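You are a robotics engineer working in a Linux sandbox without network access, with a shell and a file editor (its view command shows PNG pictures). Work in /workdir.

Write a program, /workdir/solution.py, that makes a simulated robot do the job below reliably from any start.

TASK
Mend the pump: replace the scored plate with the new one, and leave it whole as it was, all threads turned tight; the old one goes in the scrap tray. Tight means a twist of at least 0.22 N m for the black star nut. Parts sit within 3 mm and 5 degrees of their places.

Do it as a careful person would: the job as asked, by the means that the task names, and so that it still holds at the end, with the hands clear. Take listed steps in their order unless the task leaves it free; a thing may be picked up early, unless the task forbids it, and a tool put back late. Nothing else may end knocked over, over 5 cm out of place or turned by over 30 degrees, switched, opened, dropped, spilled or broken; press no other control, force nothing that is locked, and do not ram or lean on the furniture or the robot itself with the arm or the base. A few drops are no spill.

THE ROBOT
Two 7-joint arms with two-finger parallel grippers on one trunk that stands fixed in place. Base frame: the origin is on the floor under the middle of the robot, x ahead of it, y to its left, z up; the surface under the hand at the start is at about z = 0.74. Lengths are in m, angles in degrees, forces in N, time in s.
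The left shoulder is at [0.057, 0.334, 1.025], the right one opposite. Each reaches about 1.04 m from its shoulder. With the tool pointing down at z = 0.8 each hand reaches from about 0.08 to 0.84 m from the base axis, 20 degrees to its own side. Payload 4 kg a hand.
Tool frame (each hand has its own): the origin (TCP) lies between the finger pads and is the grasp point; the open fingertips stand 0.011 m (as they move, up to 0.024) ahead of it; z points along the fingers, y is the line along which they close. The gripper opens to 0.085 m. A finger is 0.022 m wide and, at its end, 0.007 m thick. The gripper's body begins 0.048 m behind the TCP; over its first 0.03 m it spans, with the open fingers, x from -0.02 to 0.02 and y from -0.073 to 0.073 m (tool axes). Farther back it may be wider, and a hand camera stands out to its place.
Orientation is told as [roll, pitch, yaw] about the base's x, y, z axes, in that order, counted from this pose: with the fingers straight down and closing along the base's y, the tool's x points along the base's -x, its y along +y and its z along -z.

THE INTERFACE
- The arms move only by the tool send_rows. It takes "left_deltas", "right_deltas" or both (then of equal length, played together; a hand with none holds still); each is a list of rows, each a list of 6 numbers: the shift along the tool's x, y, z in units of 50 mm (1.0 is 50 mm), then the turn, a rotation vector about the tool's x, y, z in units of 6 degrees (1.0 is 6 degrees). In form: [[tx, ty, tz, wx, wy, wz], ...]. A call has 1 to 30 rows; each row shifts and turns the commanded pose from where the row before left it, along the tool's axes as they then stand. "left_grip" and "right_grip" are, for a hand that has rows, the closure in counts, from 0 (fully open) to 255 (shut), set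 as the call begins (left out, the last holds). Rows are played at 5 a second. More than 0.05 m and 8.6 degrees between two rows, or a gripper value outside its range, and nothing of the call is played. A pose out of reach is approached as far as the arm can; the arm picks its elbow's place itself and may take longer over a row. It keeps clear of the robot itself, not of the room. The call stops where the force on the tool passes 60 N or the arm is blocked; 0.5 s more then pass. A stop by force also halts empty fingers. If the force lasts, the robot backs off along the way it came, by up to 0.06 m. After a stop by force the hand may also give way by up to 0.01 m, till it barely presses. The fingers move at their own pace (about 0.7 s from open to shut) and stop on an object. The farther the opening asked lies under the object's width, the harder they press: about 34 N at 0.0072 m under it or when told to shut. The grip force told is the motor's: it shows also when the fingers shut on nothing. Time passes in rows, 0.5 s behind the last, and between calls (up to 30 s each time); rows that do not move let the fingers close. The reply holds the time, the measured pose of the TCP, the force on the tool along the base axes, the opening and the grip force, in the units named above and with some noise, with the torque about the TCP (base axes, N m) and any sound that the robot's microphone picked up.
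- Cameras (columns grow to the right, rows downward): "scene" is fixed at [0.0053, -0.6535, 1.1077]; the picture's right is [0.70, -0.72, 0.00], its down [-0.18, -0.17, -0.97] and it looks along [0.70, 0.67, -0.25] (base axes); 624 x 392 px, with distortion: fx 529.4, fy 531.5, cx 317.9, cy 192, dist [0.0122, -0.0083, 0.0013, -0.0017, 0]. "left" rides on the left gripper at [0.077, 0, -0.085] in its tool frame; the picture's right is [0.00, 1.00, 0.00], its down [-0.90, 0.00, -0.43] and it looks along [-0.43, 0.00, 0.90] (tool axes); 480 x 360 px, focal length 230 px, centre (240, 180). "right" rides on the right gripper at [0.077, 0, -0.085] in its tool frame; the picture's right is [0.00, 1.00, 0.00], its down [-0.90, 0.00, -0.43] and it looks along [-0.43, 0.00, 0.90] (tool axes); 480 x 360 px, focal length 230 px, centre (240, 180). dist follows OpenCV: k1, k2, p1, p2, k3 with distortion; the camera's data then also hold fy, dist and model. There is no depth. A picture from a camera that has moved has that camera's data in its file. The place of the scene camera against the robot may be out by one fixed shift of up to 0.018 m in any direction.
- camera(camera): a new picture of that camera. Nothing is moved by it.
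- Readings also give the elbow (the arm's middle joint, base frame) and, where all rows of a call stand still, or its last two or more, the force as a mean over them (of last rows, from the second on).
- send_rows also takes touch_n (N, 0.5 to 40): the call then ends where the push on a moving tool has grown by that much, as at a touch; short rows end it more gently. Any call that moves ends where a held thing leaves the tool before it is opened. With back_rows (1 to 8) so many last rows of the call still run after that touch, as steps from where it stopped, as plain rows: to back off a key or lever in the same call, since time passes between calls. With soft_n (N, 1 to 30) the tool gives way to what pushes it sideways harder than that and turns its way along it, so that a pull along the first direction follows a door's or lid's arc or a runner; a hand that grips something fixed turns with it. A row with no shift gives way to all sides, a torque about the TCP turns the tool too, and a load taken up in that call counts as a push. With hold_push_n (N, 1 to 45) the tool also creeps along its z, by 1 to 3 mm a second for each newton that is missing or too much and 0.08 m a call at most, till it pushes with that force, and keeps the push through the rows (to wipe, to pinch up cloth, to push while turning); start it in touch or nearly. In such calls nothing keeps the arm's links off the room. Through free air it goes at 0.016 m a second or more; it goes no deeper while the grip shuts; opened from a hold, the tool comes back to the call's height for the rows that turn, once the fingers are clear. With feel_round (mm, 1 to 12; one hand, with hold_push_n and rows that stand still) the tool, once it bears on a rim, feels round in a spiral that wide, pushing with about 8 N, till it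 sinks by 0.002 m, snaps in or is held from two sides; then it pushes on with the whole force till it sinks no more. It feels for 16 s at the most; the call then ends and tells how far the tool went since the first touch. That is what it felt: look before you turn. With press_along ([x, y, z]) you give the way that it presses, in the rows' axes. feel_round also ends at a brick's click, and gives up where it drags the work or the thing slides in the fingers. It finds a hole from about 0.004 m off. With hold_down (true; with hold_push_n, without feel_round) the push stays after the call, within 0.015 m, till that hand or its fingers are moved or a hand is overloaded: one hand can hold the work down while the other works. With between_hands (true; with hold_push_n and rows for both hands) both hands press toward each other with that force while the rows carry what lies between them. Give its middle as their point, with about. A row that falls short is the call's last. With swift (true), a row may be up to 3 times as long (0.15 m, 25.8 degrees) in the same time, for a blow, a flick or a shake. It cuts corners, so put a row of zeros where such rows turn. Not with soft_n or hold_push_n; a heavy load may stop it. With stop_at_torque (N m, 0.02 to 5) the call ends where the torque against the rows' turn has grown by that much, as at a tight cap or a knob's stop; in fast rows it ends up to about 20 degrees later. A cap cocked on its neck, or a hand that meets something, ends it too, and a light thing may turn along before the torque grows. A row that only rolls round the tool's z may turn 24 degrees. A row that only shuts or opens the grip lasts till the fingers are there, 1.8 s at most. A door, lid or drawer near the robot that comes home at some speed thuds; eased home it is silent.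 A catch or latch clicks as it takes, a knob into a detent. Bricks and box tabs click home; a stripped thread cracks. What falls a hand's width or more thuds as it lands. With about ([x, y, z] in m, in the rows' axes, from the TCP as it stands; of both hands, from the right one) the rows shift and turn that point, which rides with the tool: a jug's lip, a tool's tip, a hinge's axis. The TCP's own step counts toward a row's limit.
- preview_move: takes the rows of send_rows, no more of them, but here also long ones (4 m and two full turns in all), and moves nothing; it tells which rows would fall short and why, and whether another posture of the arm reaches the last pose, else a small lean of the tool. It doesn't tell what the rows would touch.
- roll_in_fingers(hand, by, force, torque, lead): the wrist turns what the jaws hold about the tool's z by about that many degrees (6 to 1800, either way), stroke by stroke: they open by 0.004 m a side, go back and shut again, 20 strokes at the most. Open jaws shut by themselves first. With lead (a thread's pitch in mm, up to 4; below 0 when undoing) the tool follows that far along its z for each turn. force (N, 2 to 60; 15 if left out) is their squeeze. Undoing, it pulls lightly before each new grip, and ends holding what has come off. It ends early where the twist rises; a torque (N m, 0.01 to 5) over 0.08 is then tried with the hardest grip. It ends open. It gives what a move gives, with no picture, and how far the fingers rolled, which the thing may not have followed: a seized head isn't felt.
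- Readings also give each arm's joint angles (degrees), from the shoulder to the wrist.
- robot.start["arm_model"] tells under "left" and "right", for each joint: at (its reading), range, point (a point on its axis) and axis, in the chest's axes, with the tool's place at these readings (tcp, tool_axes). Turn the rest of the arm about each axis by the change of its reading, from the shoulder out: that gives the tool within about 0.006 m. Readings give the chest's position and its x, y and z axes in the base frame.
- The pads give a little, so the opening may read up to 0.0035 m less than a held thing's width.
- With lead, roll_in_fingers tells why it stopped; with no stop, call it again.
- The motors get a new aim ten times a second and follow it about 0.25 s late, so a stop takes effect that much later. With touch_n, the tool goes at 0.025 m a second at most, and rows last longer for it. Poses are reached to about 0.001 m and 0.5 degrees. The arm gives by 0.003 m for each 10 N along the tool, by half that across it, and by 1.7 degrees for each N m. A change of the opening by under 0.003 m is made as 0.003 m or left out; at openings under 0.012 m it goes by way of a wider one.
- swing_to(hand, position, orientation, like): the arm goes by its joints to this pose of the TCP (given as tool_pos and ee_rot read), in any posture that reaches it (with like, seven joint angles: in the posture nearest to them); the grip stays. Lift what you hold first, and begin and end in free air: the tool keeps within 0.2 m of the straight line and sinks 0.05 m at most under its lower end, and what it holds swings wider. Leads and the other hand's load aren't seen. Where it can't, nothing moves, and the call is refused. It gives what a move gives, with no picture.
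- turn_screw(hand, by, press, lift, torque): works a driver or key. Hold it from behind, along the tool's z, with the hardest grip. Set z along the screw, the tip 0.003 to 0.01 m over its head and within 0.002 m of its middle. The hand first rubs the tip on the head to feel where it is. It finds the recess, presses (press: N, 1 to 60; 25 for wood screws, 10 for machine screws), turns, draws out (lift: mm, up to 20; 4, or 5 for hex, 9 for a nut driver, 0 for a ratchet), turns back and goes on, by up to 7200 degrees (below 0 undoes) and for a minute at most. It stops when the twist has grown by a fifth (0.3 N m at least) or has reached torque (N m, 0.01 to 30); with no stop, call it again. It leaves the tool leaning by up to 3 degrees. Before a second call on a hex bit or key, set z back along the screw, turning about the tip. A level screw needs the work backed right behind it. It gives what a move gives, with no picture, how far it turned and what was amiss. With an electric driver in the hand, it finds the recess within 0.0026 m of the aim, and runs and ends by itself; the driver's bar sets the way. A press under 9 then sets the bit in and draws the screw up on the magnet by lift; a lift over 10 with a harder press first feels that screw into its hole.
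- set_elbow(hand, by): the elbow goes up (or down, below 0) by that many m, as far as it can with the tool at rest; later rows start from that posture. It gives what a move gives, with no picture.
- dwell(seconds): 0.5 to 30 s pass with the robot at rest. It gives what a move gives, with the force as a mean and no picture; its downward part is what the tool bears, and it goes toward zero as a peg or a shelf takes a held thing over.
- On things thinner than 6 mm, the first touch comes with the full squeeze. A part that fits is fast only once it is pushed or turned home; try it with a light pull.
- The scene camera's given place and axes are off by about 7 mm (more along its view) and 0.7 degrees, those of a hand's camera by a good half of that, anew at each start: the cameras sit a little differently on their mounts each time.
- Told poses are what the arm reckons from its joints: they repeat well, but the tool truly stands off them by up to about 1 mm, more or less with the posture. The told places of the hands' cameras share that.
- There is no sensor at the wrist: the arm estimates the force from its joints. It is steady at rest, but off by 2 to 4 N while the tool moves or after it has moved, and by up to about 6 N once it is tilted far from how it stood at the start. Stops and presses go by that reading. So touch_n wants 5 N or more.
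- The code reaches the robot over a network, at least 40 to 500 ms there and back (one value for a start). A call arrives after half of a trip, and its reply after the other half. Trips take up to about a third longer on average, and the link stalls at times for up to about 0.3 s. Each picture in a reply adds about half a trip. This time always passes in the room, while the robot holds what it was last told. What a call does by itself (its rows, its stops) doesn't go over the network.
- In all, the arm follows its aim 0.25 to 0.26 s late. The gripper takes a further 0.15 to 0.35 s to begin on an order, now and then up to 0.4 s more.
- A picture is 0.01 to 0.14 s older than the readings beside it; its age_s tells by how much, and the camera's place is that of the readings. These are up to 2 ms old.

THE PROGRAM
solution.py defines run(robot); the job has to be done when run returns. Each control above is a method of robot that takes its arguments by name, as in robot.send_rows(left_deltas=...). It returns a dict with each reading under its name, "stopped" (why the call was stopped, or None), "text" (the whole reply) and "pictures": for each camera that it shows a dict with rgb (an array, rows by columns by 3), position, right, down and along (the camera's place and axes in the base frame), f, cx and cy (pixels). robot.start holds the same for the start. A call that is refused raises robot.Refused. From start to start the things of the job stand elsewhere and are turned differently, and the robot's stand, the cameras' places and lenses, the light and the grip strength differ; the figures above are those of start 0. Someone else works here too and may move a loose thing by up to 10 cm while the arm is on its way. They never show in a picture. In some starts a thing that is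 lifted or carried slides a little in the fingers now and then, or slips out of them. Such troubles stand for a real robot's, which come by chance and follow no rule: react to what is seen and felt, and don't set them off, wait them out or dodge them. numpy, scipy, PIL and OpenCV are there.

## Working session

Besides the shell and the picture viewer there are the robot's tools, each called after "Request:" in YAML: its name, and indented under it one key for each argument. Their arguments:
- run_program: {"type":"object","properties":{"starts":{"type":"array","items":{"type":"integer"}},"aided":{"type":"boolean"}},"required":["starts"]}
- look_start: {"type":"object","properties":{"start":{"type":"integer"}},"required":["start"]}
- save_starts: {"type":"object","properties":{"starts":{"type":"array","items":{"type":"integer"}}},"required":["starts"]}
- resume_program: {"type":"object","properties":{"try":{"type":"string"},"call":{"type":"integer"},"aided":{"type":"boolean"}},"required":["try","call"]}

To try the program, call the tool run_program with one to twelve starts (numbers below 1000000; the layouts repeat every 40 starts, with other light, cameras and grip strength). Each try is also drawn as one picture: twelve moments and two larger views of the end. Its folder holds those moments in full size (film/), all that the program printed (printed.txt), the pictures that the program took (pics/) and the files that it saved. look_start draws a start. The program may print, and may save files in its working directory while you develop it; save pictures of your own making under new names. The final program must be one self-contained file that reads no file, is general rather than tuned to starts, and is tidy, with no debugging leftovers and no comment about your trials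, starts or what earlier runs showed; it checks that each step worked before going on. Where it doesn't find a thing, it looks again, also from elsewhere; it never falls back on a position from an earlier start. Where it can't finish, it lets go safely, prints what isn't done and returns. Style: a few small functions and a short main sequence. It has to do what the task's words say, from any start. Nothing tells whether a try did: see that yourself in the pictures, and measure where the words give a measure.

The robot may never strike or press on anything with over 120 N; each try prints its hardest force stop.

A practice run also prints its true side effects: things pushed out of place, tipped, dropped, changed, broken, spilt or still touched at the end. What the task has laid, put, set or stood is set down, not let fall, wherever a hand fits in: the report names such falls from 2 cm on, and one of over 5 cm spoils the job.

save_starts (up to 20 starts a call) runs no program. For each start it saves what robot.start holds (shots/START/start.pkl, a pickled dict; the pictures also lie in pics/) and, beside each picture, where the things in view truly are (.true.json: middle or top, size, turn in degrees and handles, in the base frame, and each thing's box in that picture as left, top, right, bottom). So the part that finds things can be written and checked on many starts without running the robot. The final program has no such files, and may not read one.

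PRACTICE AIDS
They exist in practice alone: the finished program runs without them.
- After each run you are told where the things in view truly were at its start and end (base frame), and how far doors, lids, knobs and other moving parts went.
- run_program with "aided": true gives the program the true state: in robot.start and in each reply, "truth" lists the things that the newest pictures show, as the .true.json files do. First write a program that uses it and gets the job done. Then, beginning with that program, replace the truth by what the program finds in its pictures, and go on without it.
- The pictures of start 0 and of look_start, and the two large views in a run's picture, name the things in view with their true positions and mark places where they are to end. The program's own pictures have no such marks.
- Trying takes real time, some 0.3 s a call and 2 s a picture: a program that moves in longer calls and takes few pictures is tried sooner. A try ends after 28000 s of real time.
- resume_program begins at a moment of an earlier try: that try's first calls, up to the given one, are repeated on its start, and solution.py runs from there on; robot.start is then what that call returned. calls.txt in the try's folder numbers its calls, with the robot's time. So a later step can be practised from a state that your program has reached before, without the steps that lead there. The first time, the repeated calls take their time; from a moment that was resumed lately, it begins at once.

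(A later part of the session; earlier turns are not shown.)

```bash
cd /workdir && ls && cat build.sh && cat dev.py && cat src/a_geom.py
```

```text
ba.pkl
ba.py
build.sh
core.py
dev.py
dev_drop.py
dev_tour.py
drops.txt
dv.py
ed.py
ev1.py
ev2.py
fing.py
geo.py
layouts.pkl
lg.sh
lib0.py
log.txt
mont.py
old
pics
runs
shots
solution.py
src
start0
t1.py
t2.py
t3.py
t4.py
t5.py
t6.py
t7.py
t8.py
v
vis.py
x.py
#!/bin/bash
# ./build.sh [extra files appended]
cd /workdir; cat src/*.py > core.py; cat core.py "$@" > solution.py; python3 -c "import solution"


# ======================= DEV WRAPPER (not in the final program) =======================
import pickle, functools, traceback, builtins
np.set_printoptions(suppress=True, precision=1, linewidth=250)
DEV = dict(n=0, truth=None, clock=0, depth=0, tag='', calls=0, stops='', ev=[])
LOG = open('log.txt', 'w')
def log(*a): builtins.print(f"[{DEV['clock']:.0f} c{DEV['calls']}]" + ' ' * DEV['depth'], *a, file=LOG, flush=True)
def print(*a): log('PRINT', *a); builtins.print(*a)
def fmt(T): return 'None' if T is None else f"{T[:3,3]*1e3} y{heading(T):.1f} t{tilt(T):.1f}"
KEY = {'scrap tray': 'scrap tray', 'new plate': 'new plate', 'scored plate': 'scored plate', 'rotor housing': 'steel', 'clear cover': 'clear', 'rotor': 'blue rotor', 'star nut': 'nut'}
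def vs_truth(part, T):
    c = [t for t in DEV['truth'] or [] if KEY[part.name] in t['name'] and 'centre' in t]
    if not c or T is None: return ''
    t = min(c, key=lambda t: norm(np.array(t['centre']) - T[:3, 3]))
    return f"err{(T[:3,3]-np.array(t['centre'])-[0,0,part.shape.height/2])*1e3}" + (f" TRUETILT {t['tilt']}" if t['tilt'] else '')
class Spy:
    def __init__(s, r): s._r = r; s.start = r.start; s.Refused = r.Refused
    def __getattr__(s, name):
        f = getattr(s._r, name)
        def g(**kw):
            rep = f(**kw); DEV['calls'] += 1
            DEV['clock'] = rep.get('clock', DEV['clock'])
            if rep.get('truth'): DEV['truth'] = rep['truth']
            extra = {k: v for k, v in rep.items() if not k.startswith(('left', 'right', 'chest', 'text', 'truth', 'pictures', 'clock', 'stops so', 'hardest')) and v}
            if rep.get('stops so far', DEV['stops']) != DEV['stops']: DEV['stops'] = rep['stops so far']; log('  ** FORCE STOP', DEV['stops'])
            quiet = list(extra) == ['stopped'] and 'changed by as much' in extra['stopped']
            if (extra and name != 'camera' and not quiet) or name == 'set_elbow': log('  *', name, {k: v for k, v in kw.items() if 'deltas' not in k}, extra)
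            return rep
        return g
def trace(owner, name, before=None, after=None):
    f = getattr(owner, name) if owner else globals()[name]
    @functools.wraps(f)
    def g(*a, **k):
        if before: log(name, before(*a, **k)); DEV['depth'] += 1
        try:
            r = f(*a, **k)
        except (Lost, Failed) as e:
            if not getattr(e, 'told', 0): log('!!', name, repr(e)); e.told = 1
            raise
        finally:
            if before: DEV['depth'] -= 1
        if after:
            m = after(r, *a, **k)
            if m is not None: log('>', name, m)
        return r
    if owner: setattr(owner, name, g)
    else: globals()[name] = g
_view = Arm.view
def view(arm):
    v = _view(arm); DEV['n'] += 1; v.n = DEV['n']
    pickle.dump(dict(rgb=v.rgb.astype(np.uint8), f=v.focal, tool=v.tool, mount=arm.mount, gap=v.gap, truth=DEV['truth'], side=arm.side, hold=arm.hold if arm.part else None, part=arm.part and arm.part.name, tag=DEV['tag']), open(f"v{v.n:03d}.pkl", 'wb'))
    return v
Arm.view = view
_fs = fit_shape
def fit_shape(views, shape, frame, slack):
    r = _fs(views, shape, frame, slack); DEV['fit'] = r; return r
def _m(r, part, views, guess, slack):
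    f, sh = DEV['fit']
    if slack is FLAT and r[1] < 0.85: return None
    w = warmth(views[-1], part.shape, f) if sh else 0
    return f"{part.name} v{[v.n for v in views]} sure{r[1]:.2f} sh{sh:.2f} w{w:.2f} {fmt(f)} {vs_truth(part, f)}"
trace(Part, 'fit', after=_m)
trace(Arm, 'calibrate', after=lambda r, a: f"{a.side} {r} {(a.mount-MOUNT)[:3,3]*1e3} {Rotation.from_matrix((a.mount@inv(MOUNT))[:3,:3]).as_rotvec(degrees=True)}")
trace(None, 'fit_mount', after=lambda r, s: f"share {r[1]:.2f}")
trace(Bench, 'search', lambda b, p, n: p.name, lambda r, b, p, n: f"{fmt(p.pose)} {vs_truth(p, p.pose)}")
trace(Bench, 'travel')
trace(Bench, 'measure_pump', after=lambda r, b, g: f"{r and r.side} {fmt(b.pump)}")
trace(None, 'handle', lambda b, p, a, d: f"{p.name} {a.side} {d.__name__}")
trace(None, 'pick', lambda b, a, p: f"{a.side} {fmt(p.pose)}", lambda r, b, a, p: f"gap {a.gap*1e3:.1f}")
trace(None, 'look_in_hand', after=lambda r, a: f"{r} gap {a.gap*1e3:.1f} {fmt(DOWN @ a.hold)}")
trace(None, 'lower', after=lambda r, a, g, f: f"above {r*1e3:.1f} off {(a.tool@a.hold-g)[:2,3]*1e3} yaw {wrap(heading(a.tool@a.hold)-heading(g)):.1f} F {a.reading('wrist_force')}")
for n in ('park', 'scrap', 'seat'): trace(None, n, after=lambda r, *a: r)
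_run = run
def run(robot):
    try: _run(Spy(robot))
    except Exception: log(traceback.format_exc()); builtins.print(traceback.format_exc()[-400:])
    log('END')
"""Mend the pump: strip it, scrap the scored plate, fit the new one and rebuild it.

Poses are 4x4 matrices in the base frame. A part's frame lies in the middle of its
top face, with x along its length and y the line along which it is gripped.
Lengths are in m, angles in degrees.
"""
from dataclasses import dataclass
from itertools import combinations, product

import cv2
import numpy as np
from numpy.linalg import inv, norm
from scipy.spatial.transform import Rotation

TABLE = 0.74


# ---------------------------------------------------------------- geometry

def pose(xyz=(0, 0, 0), yaw=0, pitch=0, roll=0):
    frame = np.eye(4)
    frame[:3, :3] = Rotation.from_euler("xyz", [roll, pitch, yaw], degrees=True).as_matrix()
    frame[:3, 3] = xyz
    return frame


def twist(shift, rotvec):
    frame = pose(shift)
    frame[:3, :3] = Rotation.from_rotvec(rotvec).as_matrix()
    return frame


def apply(frame, points):
    return np.asarray(points) @ frame[:3, :3].T + frame[:3, 3]


def raised(frame, height):
    return pose((0, 0, height)) @ frame


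def level(frame):
    return pose(frame[:3, 3], heading(frame))


def heading(frame):
    return np.degrees(np.arctan2(frame[1, 0], frame[0, 0]))


def tilt(frame):
    return np.degrees(np.arccos(min(1, abs(frame[2, 2]))))


def apart(a, b):
    return norm(a[:2, 3] - b[:2, 3])


def wrap(angle, period=360):
    return (angle + period / 2) % period - period / 2


DOWN = pose(pitch=180)


# ---------------------------------------------------------------- shapes of the things

ROUND = np.exp(1j * np.linspace(0, 2 * np.pi, 360, endpoint=False) + 1e-3j)


def star(radius, wave=0, lobes=0, at=0):
    return at + ROUND * (radius + wave * (ROUND ** lobes).real)


def oblong(length, width, corner):
    return (np.sign(ROUND.real) * (length / 2 - corner)
            + 1j * np.sign(ROUND.imag) * (width / 2 - corner) + corner * ROUND)


def edge(corners, spacing=0.002):
    """Evenly spaced points of a closed outline, each with its direction: rows of six."""
    ring = np.append(corners, corners[0])
    way = np.append(0, np.cumsum(abs(np.diff(ring))))
    count = max(12, int(way[-1] / spacing))
    marks = (np.arange(count) + 0.5) * way[-1] / count
    at = np.interp(marks, way, ring)
    along = np.interp(marks + 1e-4, way, ring) - at
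    along /= abs(along)
    return np.c_[at.real, at.imag, 0 * marks, along.real, along.imag, 0 * marks]


@dataclass(eq=False)
class Shape:
    width: float   # between the jaws
    height: float
    period: float  # the turn after which it looks the same
    outline: np.ndarray
    holes: list
    boss: float = 0  # how much of the height is a narrower stem underneath

    def __post_init__(self):
        self.rim = edge(self.outline)
        self.foot = self.rim - [0, 0, self.height - self.boss, 0, 0, 0]
        self.top = np.vstack([self.rim] + [edge(hole) for hole in self.holes])
        self.radius = abs(self.outline).max()
        self.core = (self.rim + self.foot)[::4, :3] * [0.35, 0.35, 0.5]

    def edges(self, eye):
        """The edges seen from a point of the part's frame: the top's, and the near foot."""
        facing = np.cross(eye - self.foot[:, :3], self.foot[:, 3:])[:, 2] > 0.15 * norm(eye)
        return np.vstack([self.top if eye[2] > 0.2 * norm(eye) else self.rim[facing], self.foot[facing]])


SLAB = oblong(0.1236, 0.0536, 0.02)
STUD_HOLES = [star(0.0036, at=x) for x in (-0.05, 0.05)]
SHAFT_HOLES = [star(0.0074, at=x) for x in (-0.017, 0.017)]
CHAMBER = np.array([p for p in np.roll(star(0.0216, at=0.017), 180) if p.real > 0])
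PLATE = Shape(0.054, 0.010, 180, SLAB, STUD_HOLES + SHAFT_HOLES)
HOUSING = Shape(0.054, 0.018, 180, SLAB, STUD_HOLES + [np.append(CHAMBER, -CHAMBER)])
COVER = Shape(0.054, 0.012, 180, SLAB, STUD_HOLES)
ROTOR = Shape(0.0313, 0.017, 90, star(0.0159, -0.0036, 4), [oblong(0.0099, 0.0099, 1e-4) * 1j ** 0.5])
NUT = Shape(0.0324, 0.016, 60, star(0.01618, 0.00174, 6), [star(0.0032)], boss=0.0055)
TRAY = Shape(0.11, 0.03, 180, oblong(0.17, 0.11, 0.009), [])
```

```bash
cd /workdir && cat src/b_vision.py src/c_hand.py
```

```text
# ---------------------------------------------------------------- vision

# How freely a fit may shift a pose along, and turn it about, its own axes.
FIXED = (1e-6, 1e-6, 1e-6, 1e-4, 1e-4, 1e-4)
FLAT = (0.003, 0.003, 1e-4, 0.01, 0.01, 10)
LEVEL = (0.003, 0.003, 0.002, 0.01, 0.01, 10)
FREE = (0.003, 0.003, 0.006, 10, 10, 10)
HELD = (0.003, 0.003, 0.001, 0.2, 3, 5)
GLARE = 0.3  # pixels by which bright faces may seem to grow


class View:
    """A hand camera's picture, with the hand's pose and opening when it was taken."""

    def __init__(self, picture, tool, mount, gap):
        self.rgb = np.asarray(picture["rgb"], np.float32)
        self.focal, self.centre = picture["f"], np.array([picture["cx"], picture["cy"]])
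        self.tool, self.eye, self.gap = tool, tool @ mount, gap
        smooth = cv2.blur(self.rgb, (1, 2))
        self.grain = max(2.0, np.median(norm(np.diff(smooth, axis=1), axis=2)))

    def project(self, points):
        seen = apply(inv(self.eye), points)
        return seen[..., :2] / np.maximum(seen[..., 2:], 1e-3) * self.focal + self.centre

    def sample(self, pixels):
        pixels = pixels.astype(np.float32)
        return cv2.remap(self.rgb, pixels, None, cv2.INTER_CUBIC, borderMode=cv2.BORDER_REPLICATE)

    def colours(self, points):
        return self.sample(self.project(points)[None])[0]

    def facing(self, height):
        """The level plane at a height, with its origin where the camera looks."""
        return pose((*apply(self.eye, (0, -0.03, 0.3))[:2], height))

    def shows(self, points):
        """Which points lie in the picture and not behind the hand."""
        shown = (abs(self.project(points) - self.centre) < self.centre - 4).all(axis=-1)
        lens, local = apply(inv(self.tool), self.eye[:3, 3]), apply(inv(self.tool), points)
        for side in (0.0095, -0.0105):
            share = (lens[0] - side) / np.maximum(lens[0] - local[..., 0], 1e-6)
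            _, y, z = np.moveaxis(lens + (local - lens) * share[..., None], -1, 0)
            hand = (z < -0.042) | (z < fingertip(self.gap) + 0.001) & (abs(y) > self.gap / 2 - 0.001)
            shown &= (share > 0.999) | ~hand
        return shown

    def nearest_edge(self, pixels, normals, reach):
        """How far along each normal the likeliest edge lies, how clear it is, and its step in brightness."""
        steps = np.arange(-reach - 1, reach + 1.1, 0.5)
        line = pixels[:, None] + steps[:, None] * normals[:, None]
        across = normals[:, None, ::-1] * [0.8, -0.8]
        left, middle, right = (self.sample(line + side * across) for side in (-1, 0, 1))
        profile = (left + middle + right) / 3
        rise = profile[:, 2:] - profile[:, :-2]
        slope = norm(rise, axis=2)
        askew = abs((rise * (right - left)[:, 1:-1]).sum(axis=2)) / (1.6 * slope ** 2 + 1e-6)
        slope_ok = askew[:, 1:-1] < 0.5
        before, here, after, steps = slope[:, :-2], slope[:, 1:-1], slope[:, 2:], steps[2:-2]
        merit = slope_ok * (here >= np.maximum(before, after)) * np.sqrt(here) * np.exp(-0.5 * (steps / reach) ** 2)
        best = np.arange(len(pixels)), merit.argmax(axis=1)
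        bend = np.minimum(before + after - 2 * here, -1e-6)
        offset = (steps + np.clip(0.25 * (before - after) / bend, -0.25, 0.25))[best]
        clear = np.clip(here[best] / (2 * self.grain) - 0.5, 0, 1)
        return offset, clear * (merit[best] > 0), np.tanh(rise[:, 1:-1].mean(axis=2)[best] / 60)


def edge_errors(view, edges, frame, reach):
    """Pixel errors of a model's edges, their weights, and their slopes by its pose and by glare."""
    points = edges[:, :3]
    pixels = view.project(apply(frame, points))
    flow = np.stack([view.project(apply(frame, points + step)) - pixels for step in 1e-5 * np.eye(3)], 2) / 1e-5
    along = np.einsum("nij,nj->ni", flow, edges[:, 3:])
    normals = along[:, ::-1] * [1, -1] / (norm(along, axis=1, keepdims=True) + 1e-9)
    by_shift = np.einsum("ni,nij->nj", normals, flow)
    errors, clear, by_glare = view.nearest_edge(pixels, normals, reach)
    return errors, clear, np.c_[by_shift, np.cross(points, by_shift), by_glare]


def fit_edges(sights, frame, slack, reaches=(4, 3, 2, 1.5, 1.5)):
    """Move a model till its edges lie on those of the pictures.

    sights pairs each view with the model's edges; slack tells how freely the pose may
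    shift and turn. Gives the pose and the share of the edges that were found.
    """
    stiffness = np.diag(1 / np.square([*slack[:3], *np.radians(slack[3:]), GLARE]))
    total = np.zeros(7)
    for reach in reaches:
        errors, clear, slopes = map(np.concatenate, zip(*(edge_errors(*s, frame, reach) for s in sights)))
        step = np.zeros(7)
        for _ in range(5):
            weights = clear / (1 + ((errors - slopes @ step) / (reach / 4)) ** 2)
            weighted = slopes.T * weights
            step = np.linalg.solve(weighted @ slopes + stiffness, weighted @ errors - stiffness @ total)
        frame = frame @ twist(step[:3], step[3:6])
        total[:6] += step[:6]
    return frame, np.mean(clear * (abs(errors - slopes @ step) < 0.7))


def fit_shape(views, shape, frame, slack):
    """Fit a shape to views; the share found is that of the worst, and low if little shows."""
    sights, shown = [], []
    for view in views:
        edges = shape.edges((inv(frame) @ view.eye)[:3, 3])
        keep = view.shows(apply(frame, edges[:, :3]))
        if keep.mean() < 0.3:
            return frame, 0
        sights.append((view, edges[keep]))
        shown.append(min(1, keep.mean() / 0.6))
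    frame, _ = fit_edges(sights, frame, slack)
    return frame, min(fit_edges([sight], frame, FIXED, [1.5])[1] * part for sight, part in zip(sights, shown))


def scan(view, shape, plane, extent, count=1):
    """The poses in a plane, within extent of its origin, where a shape's top matches best, with scores."""
    cell = max(0.001, extent / 200, shape.radius / 45)
    pad, half = int(shape.radius / cell) + 2, int(extent / cell)
    ticks = np.arange(-half - pad, half + pad + 1) * cell
    grid = apply(plane, np.dstack([*np.meshgrid(ticks, ticks), np.zeros((len(ticks),) * 2)]))
    flat = cv2.GaussianBlur(view.sample(view.project(grid)), (0, 0), 0.7)
    slant = ((np.gradient(flat, axis=1) + 1j * np.gradient(flat, axis=0)) ** 2).sum(axis=2)
    slant *= view.shows(grid) / (abs(slant) + view.grain ** 2)
    slant = cv2.GaussianBlur(np.dstack([slant.real, slant.imag]).astype(np.float32), (0, 0), 0.8)
    turns = np.linspace(0, shape.period, int(np.radians(shape.period) * pad / 2.5), endpoint=False)
    points, normals = shape.top[:, :2] @ [1, 1j] / cell, shape.top[:, 3:5] @ [1j, -1]
    scores = []
    for spin in np.exp(1j * np.radians(turns)):
        at, doubled = np.round(points * spin) + pad * (1 + 1j), (normals * spin) ** 2
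        stencil = np.zeros((2 * pad + 1, 2 * pad + 1, 2), np.float32)
        stencil[at.imag.astype(int), at.real.astype(int)] = np.c_[doubled.real, doubled.imag]
        scores.append(cv2.matchTemplate(slant, stencil, cv2.TM_CCORR))
    best, turn = np.max(scores, axis=0), turns[np.argmax(scores, axis=0)]
    found = []
    for _ in range(count):
        _, score, _, (column, row) = cv2.minMaxLoc(best)
        found.append((plane @ pose(((column - half) * cell, (row - half) * cell, 0), turn[row, column]), score))
        cv2.circle(best, (column, row), int(0.7 * pad), -1e9, -1)
    return found


def leaning_planes(middle, slope, eye, extent, rise):
    """Planes of one slope that fill a box round a point, and whose face an eye can see."""
    sine, cosine = np.sin(np.radians(slope)), np.cos(np.radians(slope))
    span = extent * sine + rise * cosine
    for turn, shift in product(np.linspace(0, 360, 1 + int(18 * sine), endpoint=False), np.arange(-span, span, 0.011)):
        plane = pose(middle, turn, slope) @ pose((0, 0, shift))
        seen_from = (inv(plane) @ eye)[:3, 3]
        if seen_from[2] > 0.25 * norm(seen_from):
            yield plane


def is_green(colours):
    return colours[..., 0] + colours[..., 2] < 1.88 * colours[..., 1]


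def on_table(view, shape, frame):
    """Whether most of a ring round a part has the table's green."""
    ring = apply(frame, shape.foot[:, :3] + (0.004 + shape.height) * np.cross(shape.rim[:, 3:], [0, 0, 1]))
    return np.mean(is_green(view.colours(ring)) & view.shows(ring)) > 0.5


def warmth(view, shape, frame):
    """The logarithm of red over blue on a part's top, just inside its rim."""
    inner = apply(frame, shape.rim[:, :3] + 0.003 * np.cross([0, 0, 1], shape.rim[:, 3:]))
    red, _, blue = np.median(view.colours(inner[view.shows(inner)]), axis=0)
    return np.log((abs(red) + 3) / (abs(blue) + 3))


def shows_boss(view, frame):
    """Whether the face of a nut that a view shows has the bright steel boss on it."""
    boss, rim = (np.median(view.colours(apply(frame, edge(star(radius))[:, :3] + [0, 0, height])))
                 for radius, height in ((0.006, NUT.boss), (0.013, 0)))
    return boss > 1.5 * rim + 10


def slab_kind(views, frame):
    """Which of the parts with the same outline has the holes that are seen."""
    return max((PLATE, HOUSING, COVER),
               key=lambda shape: len(shape.top) * (fit_shape(views, shape, frame, LEVEL)[1] - 0.5))


# ---------------------------------------------------------------- the hand's own shape

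MOUNT = pose((0.077, 0, -0.085), pitch=-25.39) @ pose(yaw=90)


def fingertip(gap):
    """How far the fingertips stand ahead of the tool's origin at an opening."""
    swing = 0.635 - (0.0853 - gap) / 0.1144
    return 0.0101 + 0.0572 * (np.sqrt(1 - swing ** 2) - 0.773)


def pad_edges(gap):
    """The edges of both finger pads that the hand's camera sees against the table."""
    near, far, thick, long = 0.0093, -0.0102, 0.0075, 0.0371
    lines = [((near, 0.002, 0), (near, 0.005, 0), 4), ((0.0055, 0, 0), (-0.0065, 0, 0), 6),
             ((far, 0, -0.005), (far, 0, 0.003 - long), 16), ((near, thick, -0.002), (near, thick, -0.008), 5),
             ((far, 0.0008, -long), (far, 0.0025, -long), 2)]
    edges = np.vstack([np.c_[np.linspace(a, b, n), np.tile(np.subtract(b, a), (n, 1))] for a, b, n in lines])
    edges += [0, gap / 2 - 0.0001, fingertip(gap), 0, 0, 0]
    return np.vstack([edges, edges * [1, -1, 1, 1, -1, 1]])


def hand_points(gap):
    """Points on the outside of the hand, in the tool's frame: fingers, body and camera."""
    half, tip = gap / 2, fingertip(gap)
    profile = [(0.011, half, tip), (0.011, half + 0.0075, tip), (0.011, half + 0.008, tip - 0.012),
               (0.013, half + 0.018, tip - 0.028), (0.014, half + 0.031, tip - 0.056),
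               (0.02, 0.058 + half / 3, -0.085), (0.04, 0.043, -0.095), (0.05, 0.05, -0.17)]
    side = np.vstack([np.linspace(a, b, 4) for a, b in zip(profile, profile[1:])])
    body = np.vstack([side * [x, y, 1] for x in (-1, -0.4, 0.4, 1) for y in (-1, 1)])
    palm = product((-0.02, 0, 0.02), np.linspace(-0.04, 0.04, 7), [-0.048])
    camera = product((0.05, 0.075, 0.1), (-0.025, 0, 0.025), (-0.07, -0.12))
    return np.vstack([body, list(palm), list(camera)])


def fit_mount(shots):
    """The camera's true pose on the hand, from pictures of the fingers at known openings."""
    sights = [(View(picture, pose(), MOUNT, gap), pad_edges(gap)) for picture, gap in shots]
    ticks = np.linspace(-0.012, 0.012, 9)
    fits = [fit_edges(sights, pose((0, y, z)), (0.01, 0.01, 0.01, 2, 2, 2), (6, 4, 3, 2, 1.5, 1.5))
            for y, z in product(ticks, ticks)]
    fingers, share = max(fits, key=lambda fit: fit[1])
    return inv(fingers) @ MOUNT, share
```

```bash
cd /workdir && cat src/d_arm.py src/e_bench.py
```

```text
# ---------------------------------------------------------------- the arms

class Failed(Exception):
    """The job cannot be finished."""


class Lost(Exception):
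    """A part is not where it was thought to be."""


class Arm:
    OPEN = 0.0853
    REACH = 0.731  # from the shoulder to the wrist
    WRIST = 0.31   # from the wrist to the tool's origin

    def __init__(self, robot, side):
        self.robot, self.side, self.reply = robot, side, robot.start
        self.sign = 1 if side == "left" else -1
        self.shoulder = np.array([0.057, 0.334 * self.sign, 1.025])
        self.rest = pose((0.36, 0.39 * self.sign, 0.87), 25 * self.sign) @ DOWN
        self.mount = MOUNT
        self.part = self.hold = None  # what the jaws hold, and its pose in the tool's frame

    def reading(self, name):
        return np.array(self.reply[f"{self.side}_{name}"], float)

    @property
    def tool(self):
        return pose(self.reading("tool_pos"), *self.reading("ee_rot")[::-1]) @ DOWN

    @property
    def gap(self):
        return float(self.reading("finger_gap"))

    def stretch(self, tool):
        return norm(apply(tool, (0, 0, -self.WRIST)) - self.shoulder)

    def leaning(self, tool):
        """The pose with the wrist tipped toward the shoulder as far as the reach demands."""
        axis = tool[:3, :3].T @ np.cross(tool[:3, 3] - self.shoulder, [0, 0, 1])
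        for angle in np.radians(np.arange(0, 35, 0.5)):
            leant = tool @ twist((0, 0, 0), axis / norm(axis) * angle)
            if self.stretch(leant) <= self.REACH:
                break
        return leant

    def numbers(self, tool, near):
        """A pose as x, y, z, its lean about x and y, and its yaw counted from near."""
        turn = Rotation.from_matrix((tool @ DOWN)[:3, :3])
        yaw = 2 * np.degrees(np.arctan2(*turn.as_quat()[2:]))
        lean = (turn * Rotation.from_euler("z", -yaw, degrees=True)).as_rotvec(degrees=True)
        return np.array([*tool[:3, 3], *lean[:2], near + wrap(yaw - near)])

    def line(self, goal, step):
        """Poses from here to a goal, turning the way that the last joint allows."""
        start = self.numbers(self.tool, self.sign * (150 - self.reading("joint angles")[6]))
        end = self.numbers(goal, self.sign * 120)
        count = int(max(norm((end - start)[:3]) / step, norm((end - start)[3:]) / 7)) + 2
        return [twist(n[:3], np.radians([*n[3:5], 0])) @ pose(yaw=n[5]) @ DOWN for n in np.linspace(start, end, count)]

    def send(self, rows, **options):
        """Play rows; gives why they were stopped, if they were."""
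        self.reply = self.robot.send_rows(**{f"{self.side}_deltas": rows}, **options)
        if self.part and self.gap < self.part.shape.width - 0.006:
            self.part.pose = self.tool @ self.hold
            self.part = None
            raise Lost("it slipped out of the fingers")
        return self.reply["stopped"]

    def follow(self, path, still=0, **options):
        rows = []
        for before, after in zip(path, path[1:]):
            step = inv(before) @ after
            row = np.r_[step[:3, 3] / 0.05, Rotation.from_matrix(step[:3, :3]).as_rotvec(degrees=True) / 6]
            pieces = int(max(norm(row[:3]) / 0.95, norm(row[3:]) / 1.4)) + 1
            rows += [(row / pieces).tolist()] * pieces
        rows += [[0.0] * 6] * still
        for first in range(0, len(rows), 30):
            stopped = self.send(rows[first:first + 30], **options)
            if stopped:
                return stopped

    def move(self, goal, step=0.02, **options):
        return self.follow(self.line(goal, step), **options)

    def rise(self, height, step=0.01):
        self.move(self.leaning(raised(self.tool, height)), step)

    def feel_to(self, goal, force=8, **options):
        """Go slowly toward a goal until something is touched; gives the height left."""
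        self.move(self.leaning(goal), 0.005, touch_n=force, **options)
        return (self.tool - goal)[2, 3]

    def back_off(self, way):
        self.move(self.leaning(self.tool @ pose((0, 0, -way))), 0.01)

    def tuck_elbow(self):
        """Raise the elbow if it has swung out sideways, where it would meet the room."""
        line = apply(self.tool, (0, 0, -self.WRIST)) - self.shoulder
        side = np.cross(line, [0, 0, 1])
        elbow = self.reading("elbow") - self.shoulder
        if norm(line) > 0.6 and abs(elbow @ side) > 0.7 * elbow @ np.cross(side, line) / norm(line):
            self.reply = self.robot.set_elbow(hand=self.side, by=0.3)

    def unwind(self):
        """Swing back into the usual posture, high over the bench, when a joint is at its end."""
        self.rise(max(0, 0.98 - self.tool[2, 3]))
        self.reply = self.robot.swing_to(hand=self.side, position=[0.52, 0.22 * self.sign, 1.0],
                                         orientation=[0, 0, 60 * self.sign], like=[0, 30, 0, 80, 0, 70, 90])

    def open_to(self, gap):
        counts = int(np.clip(255 * (1 - gap / self.OPEN), 0, 255))
        self.send([[0.0] * 6], **{f"{self.side}_grip": counts})

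    def shut_on(self, part, hold):
        """Shut the jaws; tells whether they hold the part, and opens them a little if not."""
        self.open_to(0)
        if abs(self.gap - part.shape.width - 0.001) < 0.0045:
            self.part, self.hold = part, hold
        else:
            self.open_to(max(self.gap, part.shape.width) + 0.008)
        return self.part is part

    def let_go(self, gap):
        if self.part:
            self.part.pose, self.part = self.tool @ self.hold, None
        self.open_to(gap)

    def picture(self):
        self.send([[0.0] * 6] * 2)
        return self.robot.camera(camera=self.side)["pictures"][self.side]

    def view(self):
        picture = self.picture()
        return View(picture, self.tool, self.mount, self.gap)

    def calibrate(self):
        shots = []
        for gap in (0.032, 0.054, self.OPEN):
            self.open_to(gap)
            shots.append((self.picture(), self.gap))
        self.mount, share = fit_mount(shots)
        return share > 0.7


# ---------------------------------------------------------------- the bench and what lies on it

PLATE_TOP, HOUSING_TOP, COVER_TOP, NUT_TOP = TABLE + np.array([0.085, 0.103, 0.115, 0.131])
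ROTOR_TOP, STUD_TOP, TRAY_FLOOR = TABLE + np.array([0.102, 0.123, 0.004])
# Things as upright boxes: the middle's x and y, half the length and width, and the height.
PUMP_BOXES = [(0.025, 0, 0.102, 0.058, 0.013), (0, 0, 0.066, 0.038, 0.052), (0, 0, 0.062, 0.027, 0.075),
              (0.095, 0, 0.032, 0.02, 0.055), (0, 0, 0.01, 0.05, 0.07),
              (0.05, 0, 0.005, 0.005, 0.123), (-0.05, 0, 0.005, 0.005, 0.123),
              (0.017, 0, 0.006, 0.006, 0.102), (-0.017, 0, 0.006, 0.006, 0.102)]
TRAY_BOXES = [(0, 0, 0.085, 0.055, 0.004), (0, 0.054, 0.085, 0.002, 0.03), (0, -0.054, 0.085, 0.002, 0.03),
              (0.084, 0, 0.002, 0.055, 0.03), (-0.084, 0, 0.002, 0.055, 0.03)]
# Tool places for a look over the bench, for the left arm: position, yaw and pitch.
STATIONS = [((0.63, 0.06, 1.0), 0, -15), ((0.63, 0.28, 1.0), 0, -15), ((0.47, 0.08, 0.97), 0, 15),
            ((0.47, 0.36, 0.97), 0, 15), ((0.7, 0.2, 0.97), 90, 0), ((0.62, 0.42, 0.97), 60, 0)]
HOVER = 0.04


@dataclass(eq=False)
class Part:
    name: str
    shape: Shape
    warmth: float = -0.1
    least: float = 0.5       # the share of its edges that has to be seen
    pose: np.ndarray = None
    inverted: bool = False   # a nut with its boss up
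    home: np.ndarray = None  # its pose in the whole pump
    arm: Arm = None          # the arm that fits it there

    def fit(self, views, guess, slack):
        """Its pose near a guess, and how sure that is by edges and colour: 1 is enough."""
        frame, share = fit_shape(views, self.shape, guess, slack)
        alike = share > 0 and abs(warmth(views[-1], self.shape, frame) - self.warmth) < 0.45
        return frame, alike * share / self.least

    def boxes(self):
        if self.shape is TRAY:
            return [(level(self.pose), *box) for box in TRAY_BOXES]
        return [(level(self.pose), 0, 0, *self.shape.rim[:, :2].max(axis=0), self.pose[2, 3] - TABLE)]

    def on_pegs(self):
        """Whether it is on the studs or shaft where it belongs."""
        return (self.home is not None and apart(self.pose, self.home) < 0.004 and tilt(self.pose) < 8
                and self.pose[2, 3] > self.home[2, 3] - 0.004 and not self.inverted)

    def seated(self):
        turn = wrap(heading(self.pose) - heading(self.home), self.shape.period)
        return (self.on_pegs() and abs((self.pose - self.home)[2, 3]) < 0.003 and tilt(self.pose) < 5
                and (self.shape is NUT or abs(turn) < 5))

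    def on_table(self):
        return self.pose[2, 3] < TABLE + self.shape.height + 0.003 and tilt(self.pose) < 4


def turns_of(arm, shape, frame):
    """The like-looking turns of a part's frame, the handiest for an arm first."""
    frames = [frame @ pose(yaw=turn) for turn in np.arange(0, 360, shape.period)]
    return sorted(frames, key=lambda turned: abs(wrap(heading(turned) - 70 * arm.sign)))


def grip_on(shape):
    """The tool's pose in a part's frame, with the fingertips just above the part's foot."""
    return pose((0, 0, 0.003 - shape.height + fingertip(shape.width))) @ DOWN


def tool_for(arm, shape, frame):
    return turns_of(arm, shape, frame)[0] @ grip_on(shape)


class Bench:
    """What is known of the things on the table, and the moves of the hands among them."""

    def __init__(self, robot):
        self.arms = [Arm(robot, "left"), Arm(robot, "right")]
        self.pump = None
        self.tray = Part("scrap tray", TRAY, 1.2, 0.25)
        self.new_plate = Part("new plate", PLATE)
        self.old_plate = Part("scored plate", PLATE, 0.8)
        self.housing = Part("rotor housing", HOUSING)
        self.cover = Part("clear cover", COVER)
        self.rotors = [Part("rotor", ROTOR, -0.9) for _ in range(2)]
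        self.nuts = [Part("star nut", NUT) for _ in range(2)]

    def others(self, part):
        parts = [self.tray, self.new_plate, self.old_plate, self.housing, self.cover, *self.rotors, *self.nuts]
        return [other for other in parts if other is not part and other.pose is not None]

    def other_arm(self, arm):
        return self.arms[arm is self.arms[0]]

    def nearest_arm(self, frame):
        return self.arms[int(frame[1, 3] < 0)]

    def reaches(self, arm, frame):
        return (arm.stretch(pose(frame[:3, 3] + [0, 0, 0.03]) @ DOWN) < arm.REACH
                and apart(frame, self.other_arm(arm).rest) > 0.27)

    def boxes(self, part):
        pump = [] if self.pump is None else [(self.pump, *box) for box in PUMP_BOXES]
        return pump + [box for other in self.others(part) for box in other.boxes()]

    def distances(self, points, part):
        """How far points are beside, and how far above, the table and each thing but the part."""
        beside, above = [np.full(len(points), -1.0)], [points[:, 2] - TABLE]
        for frame, x, y, length, width, height in self.boxes(part):
            outside = abs(apply(inv(frame), points)[:, :2] - [x, y]) - [length, width]
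            beside.append(norm(np.maximum(outside, 0), axis=1) + np.minimum(outside.max(axis=1), 0))
            above.append(points[:, 2] - TABLE - height)
        return np.array(beside), np.array(above)

    def room(self, points, part):
        """How far each point is from the nearest thing but the part; below 0 inside one."""
        return np.maximum(*self.distances(points, part)).min(axis=0)

    def elbow_room(self, part, frame):
        """How far a part would be beside the nearest thing, seen from above."""
        return self.distances(apply(frame, part.shape.rim[::3, :3]), part)[0][1:].min()

    def clear_height(self, points, tool, part):
        """The least height of a tool at which the points that it carries clear everything."""
        beside, above = self.distances(apply(tool, points), part)
        return tool[2, 3] + np.max(0.012 - above[beside < 0.018])

    def travel(self, arm, goal):
        """Take a hand to a goal, over what is in its way, once the other hand is out of it."""
        other = self.other_arm(arm)
        if apart(other.tool, other.rest) > 0.03 and goal is not arm.rest:
            self.travel(other, other.rest)
        arm.tuck_elbow()
        points = hand_points(arm.gap)
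        if arm.part:
            points = np.vstack([points, apply(arm.hold, arm.part.shape.foot[::3, :3])])
        for attempt in range(4):
            path = arm.line(goal, 0.025)
            places = np.array([tool[:3, 3] for tool in path])
            needed = np.array([self.clear_height(points, tool, arm.part) for tool in path])
            needed[[0, -1]] = np.maximum(needed, places[:, 2])[[0, -1]]
            heights = np.max(needed - 1.2 * norm(places[:, None, :2] - places[:, :2], axis=2), axis=1)
            heights = np.maximum(heights, min(places[[0, -1], 2]))
            route = [raised(tool, height - tool[2, 3]) for tool, height in zip(path, heights)] + [goal]
            if arm.follow([arm.tool] + [arm.leaning(tool) for tool in route]):
                arm.rise(0.03)
            elif norm((arm.tool - goal)[:3, 3]) < 0.008:
                return
            elif attempt == 1:
                arm.unwind()
        raise Failed(f"the {arm.side} hand could not get where it had to")

    def views_over(self, arm, tool):
        """Two views for a close look: from a little aside, then from the pose or as near as is safe."""
        arm.open_to(arm.OPEN)
        aside = (arm.shoulder - tool[:3, 3]) * [1, 1, 0]
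        views = []
        for stop in (pose(0.05 * aside / norm(aside) + [0, 0, 0.04]) @ tool, tool):
            lack = self.clear_height(hand_points(arm.OPEN), arm.leaning(stop), None) - stop[2, 3]
            self.travel(arm, raised(stop, max(0, lack)))
            views.append(arm.view())
        return views

    def tour(self, near):
        """Views of the bench, beginning with those closest to a place."""
        first = self.nearest_arm(near)
        for arm in (first, self.other_arm(first)):
            stops = [pose((x, y * arm.sign, z), yaw * arm.sign, pitch) @ DOWN for (x, y, z), yaw, pitch in STATIONS]
            for tool in sorted(stops, key=lambda stop: apart(stop, near)):
                self.travel(arm, tool)
                arm.open_to(arm.OPEN)
                yield arm.view()

    def free_spot(self, part, arms, refused):
        """A roomy place on the table in front of the pump that the given arms reach."""
        front = pose((*self.pump[:2, 3], TABLE + part.shape.height))
        handy = front @ pose((-0.2, 0.14 * np.mean([arm.sign for arm in arms]), 0))
        spots = [front @ pose((x, y, 0), 90) for x in np.arange(-0.29, -0.06, 0.02) for y in np.arange(-0.4, 0.41, 0.02)]
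        spots = [spot for spot in spots if all(self.reaches(arm, raised(spot, 0.1)) for arm in arms)
                 and all(apart(spot, other) > 0.08 for other in refused)]
        return max(spots, key=lambda spot: min(self.elbow_room(part, spot), 0.06) - 0.08 * apart(spot, handy))


# ---------------------------------------------------------------- finding the parts

def unclaimed(bench, part, frame):
    """Whether a part could be at a pose: not where another thing is."""
    return np.median(bench.room(apply(frame, part.shape.core), part)) > 0


def recognise(bench, part, views, guesses):
    """Fit a part to close views from some guesses, and note its pose if it is there."""
    fits = []
    for guess in guesses:
        if tilt(guess) < 8:
            fits.append(part.fit(views, level(guess), LEVEL))
        for seen in (views[-1:], views, views):
            guess, sure = part.fit(seen, guess, FREE)
        fits.append((guess, 0.88 * sure))
    for frame, sure in sorted(fits, key=lambda fit: -fit[1]):
        loose_slab = part.shape.outline is SLAB and frame[2, 3] < PLATE_TOP - 0.02
        if sure > 1 and unclaimed(bench, part, frame) and not (loose_slab and slab_kind(views, frame) is not part.shape):
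            part.pose, part.inverted = frame, part.shape is NUT and shows_boss(views[-1], frame)
            return True
    return False


def look(bench, arm, part, guess, tool=None):
    """Measure a part from close above its grip; tells whether it is near the guess."""
    tool = tool_for(arm, part.shape, level(guess)) if tool is None else tool
    views = bench.views_over(arm, raised(tool, 0.12 if part.shape is TRAY else HOVER))
    return recognise(bench, part, views, [guess, scan(views[-1], part.shape, guess, 0.02)[0][0]])


def inspect(bench, part, place):
    """Look from several sides for a part that lies, leans or stands near a place."""
    arm = bench.nearest_arm(place)
    top = bench.clear_height(apply(pose(), edge(star(0.04))[:, :3]), place, part) + 0.025
    middle, rise = (*place[:2, 3], (TABLE + top) / 2), (top - TABLE) / 2
    for yaw in (60, 0, 120):
        views = bench.views_over(arm, pose((*place[:2, 3], top + 0.06), yaw * arm.sign) @ DOWN @ pose((0.04, 0, 0)))
        for slopes in ((0, 15), (30, 45, 65, 90)):
            found = [scan(views[-1], part.shape, plane, max(0.045, rise))[0] for slope in slopes
                     for plane in leaning_planes(middle, slope, views[-1].eye, 0.045, rise)]
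            found = [frame for frame, _ in sorted(found, key=lambda hit: -hit[1]) if unclaimed(bench, part, frame)]
            if recognise(bench, part, views, found[:25]):
                return True
    return False


def sightings(view, part, top):
    """Where a view shows something like a part, level with its top at a height; the likeliest first."""
    fits = [part.fit([view], guess, FLAT) for guess, _ in scan(view, part.shape, view.facing(top), 0.3, 8)]
    return [frame for frame, sure in sorted(fits, key=lambda fit: -fit[1]) if sure > 1.15]


def flat_on_table(bench, view, part):
    return [frame for frame in sightings(view, part, TABLE + part.shape.height)
            if on_table(view, part.shape, frame) and unclaimed(bench, part, frame) and frame[0, 3] < 0.9]


def strangers(bench, view, part):
    """Places where a view shows something on the table that no known thing explains."""
    known = np.zeros(view.rgb.shape[:2], np.uint8)
    for frame, x, y, length, width, height in bench.boxes(part):
        corners = apply(frame, [(x + a * length, y + b * width, 0) for a, b in product((-1, 1), (-1, 1))])
        corners = np.vstack([corners * [1, 1, 0] + [0, 0, z] for z in (TABLE, TABLE + height)])
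        cv2.fillConvexPoly(known, cv2.convexHull(view.project(corners).astype(np.int32)), 1)
    rays = np.dstack([*(np.indices(known.shape)[::-1] - view.centre[:, None, None]) / view.focal, np.ones(known.shape)])
    rays = rays @ view.eye[:3, :3].T
    ground = view.eye[:3, 3] + rays * (TABLE + 0.012 - view.eye[2, 3]) / np.minimum(rays[..., 2:], -0.1)
    odd = ~is_green(cv2.blur(view.rgb, (3, 3))) & (cv2.dilate(known, np.ones((7, 7))) == 0) | ~view.shows(ground)
    count, labels = cv2.connectedComponents(cv2.morphologyEx(odd.astype(np.uint8), cv2.MORPH_OPEN, np.ones((3, 3))))
    patches = [ground[labels == label] for label in range(1, count)]
    return [pose(patch.mean(axis=0)) for patch in patches
            if 50 < len(patch) and view.shows(patch).all() and patch[:, 0].max() < 0.88]


def follow_knocked(bench, view, part):
    """Keep track of the other parts on the table, which a falling one may have pushed."""
    for other in bench.others(part):
        in_view = view.shows(apply(other.pose, 1.5 * other.shape.rim[:, :3])).all()
        if other.on_table() and in_view and other.fit([view], other.pose, FLAT)[1] < 1:
            near = [frame for frame in flat_on_table(bench, view, other) if apart(frame, other.pose) < 0.12
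                    and (other.shape.outline is not SLAB or slab_kind([view], frame) is other.shape)]
            other.pose = near[0] if near else other.pose


def search(bench, part, near):
    """Find a part: flat on the table, or else in any pose wherever it could have fallen."""
    places = []
    for view in bench.tour(near):
        follow_knocked(bench, view, part)
        if any(look(bench, bench.nearest_arm(frame), part, frame) for frame in flat_on_table(bench, view, part)[:2]):
            return
        places += strangers(bench, view, part)
    hides = [other.pose @ pose((x, 0, 0)) for other in bench.others(part) if other.pose[2, 3] < PLATE_TOP - 0.02
             for x in ((-0.04, 0.04) if other is bench.tray else (0,))]
    hides += [] if bench.pump is None else [bench.pump @ pose((x, 0, 0)) for x in (0, -0.05, 0.05, 0.11)]
    tried = []
    for place in sorted(places, key=lambda place: apart(place, near)) + sorted(hides, key=lambda place: apart(place, near)):
        if len(tried) < 12 and all(apart(place, other) > 0.03 for other in tried):
            tried.append(place)
            if inspect(bench, part, place):
                return
    raise Failed(f"the {part.name} was not found")


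def find(bench, part, arm):
    """Make sure where a part is."""
    if not look(bench, arm, part, part.pose):
        search(bench, part, part.pose)


def measure_pump(bench, guesses):
    """Find the pump's pose by a close look at both nuts; gives the arm that looked."""
    def between(a, b):
        return pose((a + b)[:3, 3] / 2, np.degrees(np.arctan2(*(a - b)[1::-1, 3])))
    middle = between(*sorted(guesses, key=lambda guess: guess[1, 3]))
    arm = bench.arms[0] if bench.reaches(bench.arms[0], middle) else bench.nearest_arm(middle)
    views = bench.views_over(arm, raised(turns_of(arm, PLATE, middle)[0], 0.045) @ DOWN)
    fits = [bench.nuts[0].fit(views, scan(views[-1], NUT, guess, 0.012)[0][0], LEVEL) for guess in guesses]
    frames = sorted((frame for frame, sure in fits if sure > 1), key=lambda frame: frame[1, 3])
    if len(frames) == 2 and abs(apart(*frames) - 0.1) < 0.002:
        bench.pump = between(*frames)
        for nut, frame in zip(bench.nuts, frames):
            nut.pose = nut.home = frame
            nut.arm = arm if bench.reaches(arm, raised(frame, 0.01)) else bench.nearest_arm(frame)
        return arm


def find_pump(bench):
    for view in bench.tour(pose((0.65, 0.05, 0))):
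        for pair in combinations(sightings(view, bench.nuts[0], NUT_TOP), 2):
            arm = abs(apart(*pair) - 0.1) < 0.006 and measure_pump(bench, pair)
            if arm:
                return arm
    raise Failed("the pump was not found")


def survey(bench):
    """Learn how the cameras sit, and where everything is."""
    for arm in bench.arms:
        for spot in (arm.rest, pose((0, -0.15 * arm.sign, 0)) @ arm.rest):
            bench.travel(arm, spot)
            if arm.calibrate():
                break
        else:
            raise Failed(f"the {arm.side} camera does not show the fingers")
    arm = find_pump(bench)
    for part, top in ((bench.old_plate, PLATE_TOP), (bench.housing, HOUSING_TOP), (bench.cover, COVER_TOP)):
        part.pose = part.home = raised(bench.pump, top - NUT_TOP)
        part.arm = arm
    bench.new_plate.home, bench.new_plate.arm = bench.old_plate.home, arm
    search(bench, bench.new_plate, pose((0, 0.2, 0)) @ bench.pump)
    search(bench, bench.tray, pose((0, -0.3, 0)) @ bench.pump)


def find_rotors(bench):
    """Look at the bared rotors, and put first the one that has room for the jaws."""
    arm = bench.housing.arm
    for height in (0.045, 0.07):
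        views = bench.views_over(arm, raised(tool_for(arm, COVER, bench.cover.home), height))
        for rotor, along in zip(bench.rotors, (0.017, -0.017)):
            guess, _ = scan(views[-1], ROTOR, bench.pump @ pose((along, 0, ROTOR_TOP - NUT_TOP)), 0.004)[0]
            frame, sure = rotor.fit(views, guess, LEVEL)
            if sure > 1:
                rotor.pose, rotor.home, rotor.arm = frame, frame, arm
        if all(rotor.arm for rotor in bench.rotors):
            bench.rotors.sort(key=lambda rotor: abs(wrap(heading(rotor.pose) - heading(bench.pump), 90)))
            return
    raise Failed("a rotor was not found on its shaft")
```

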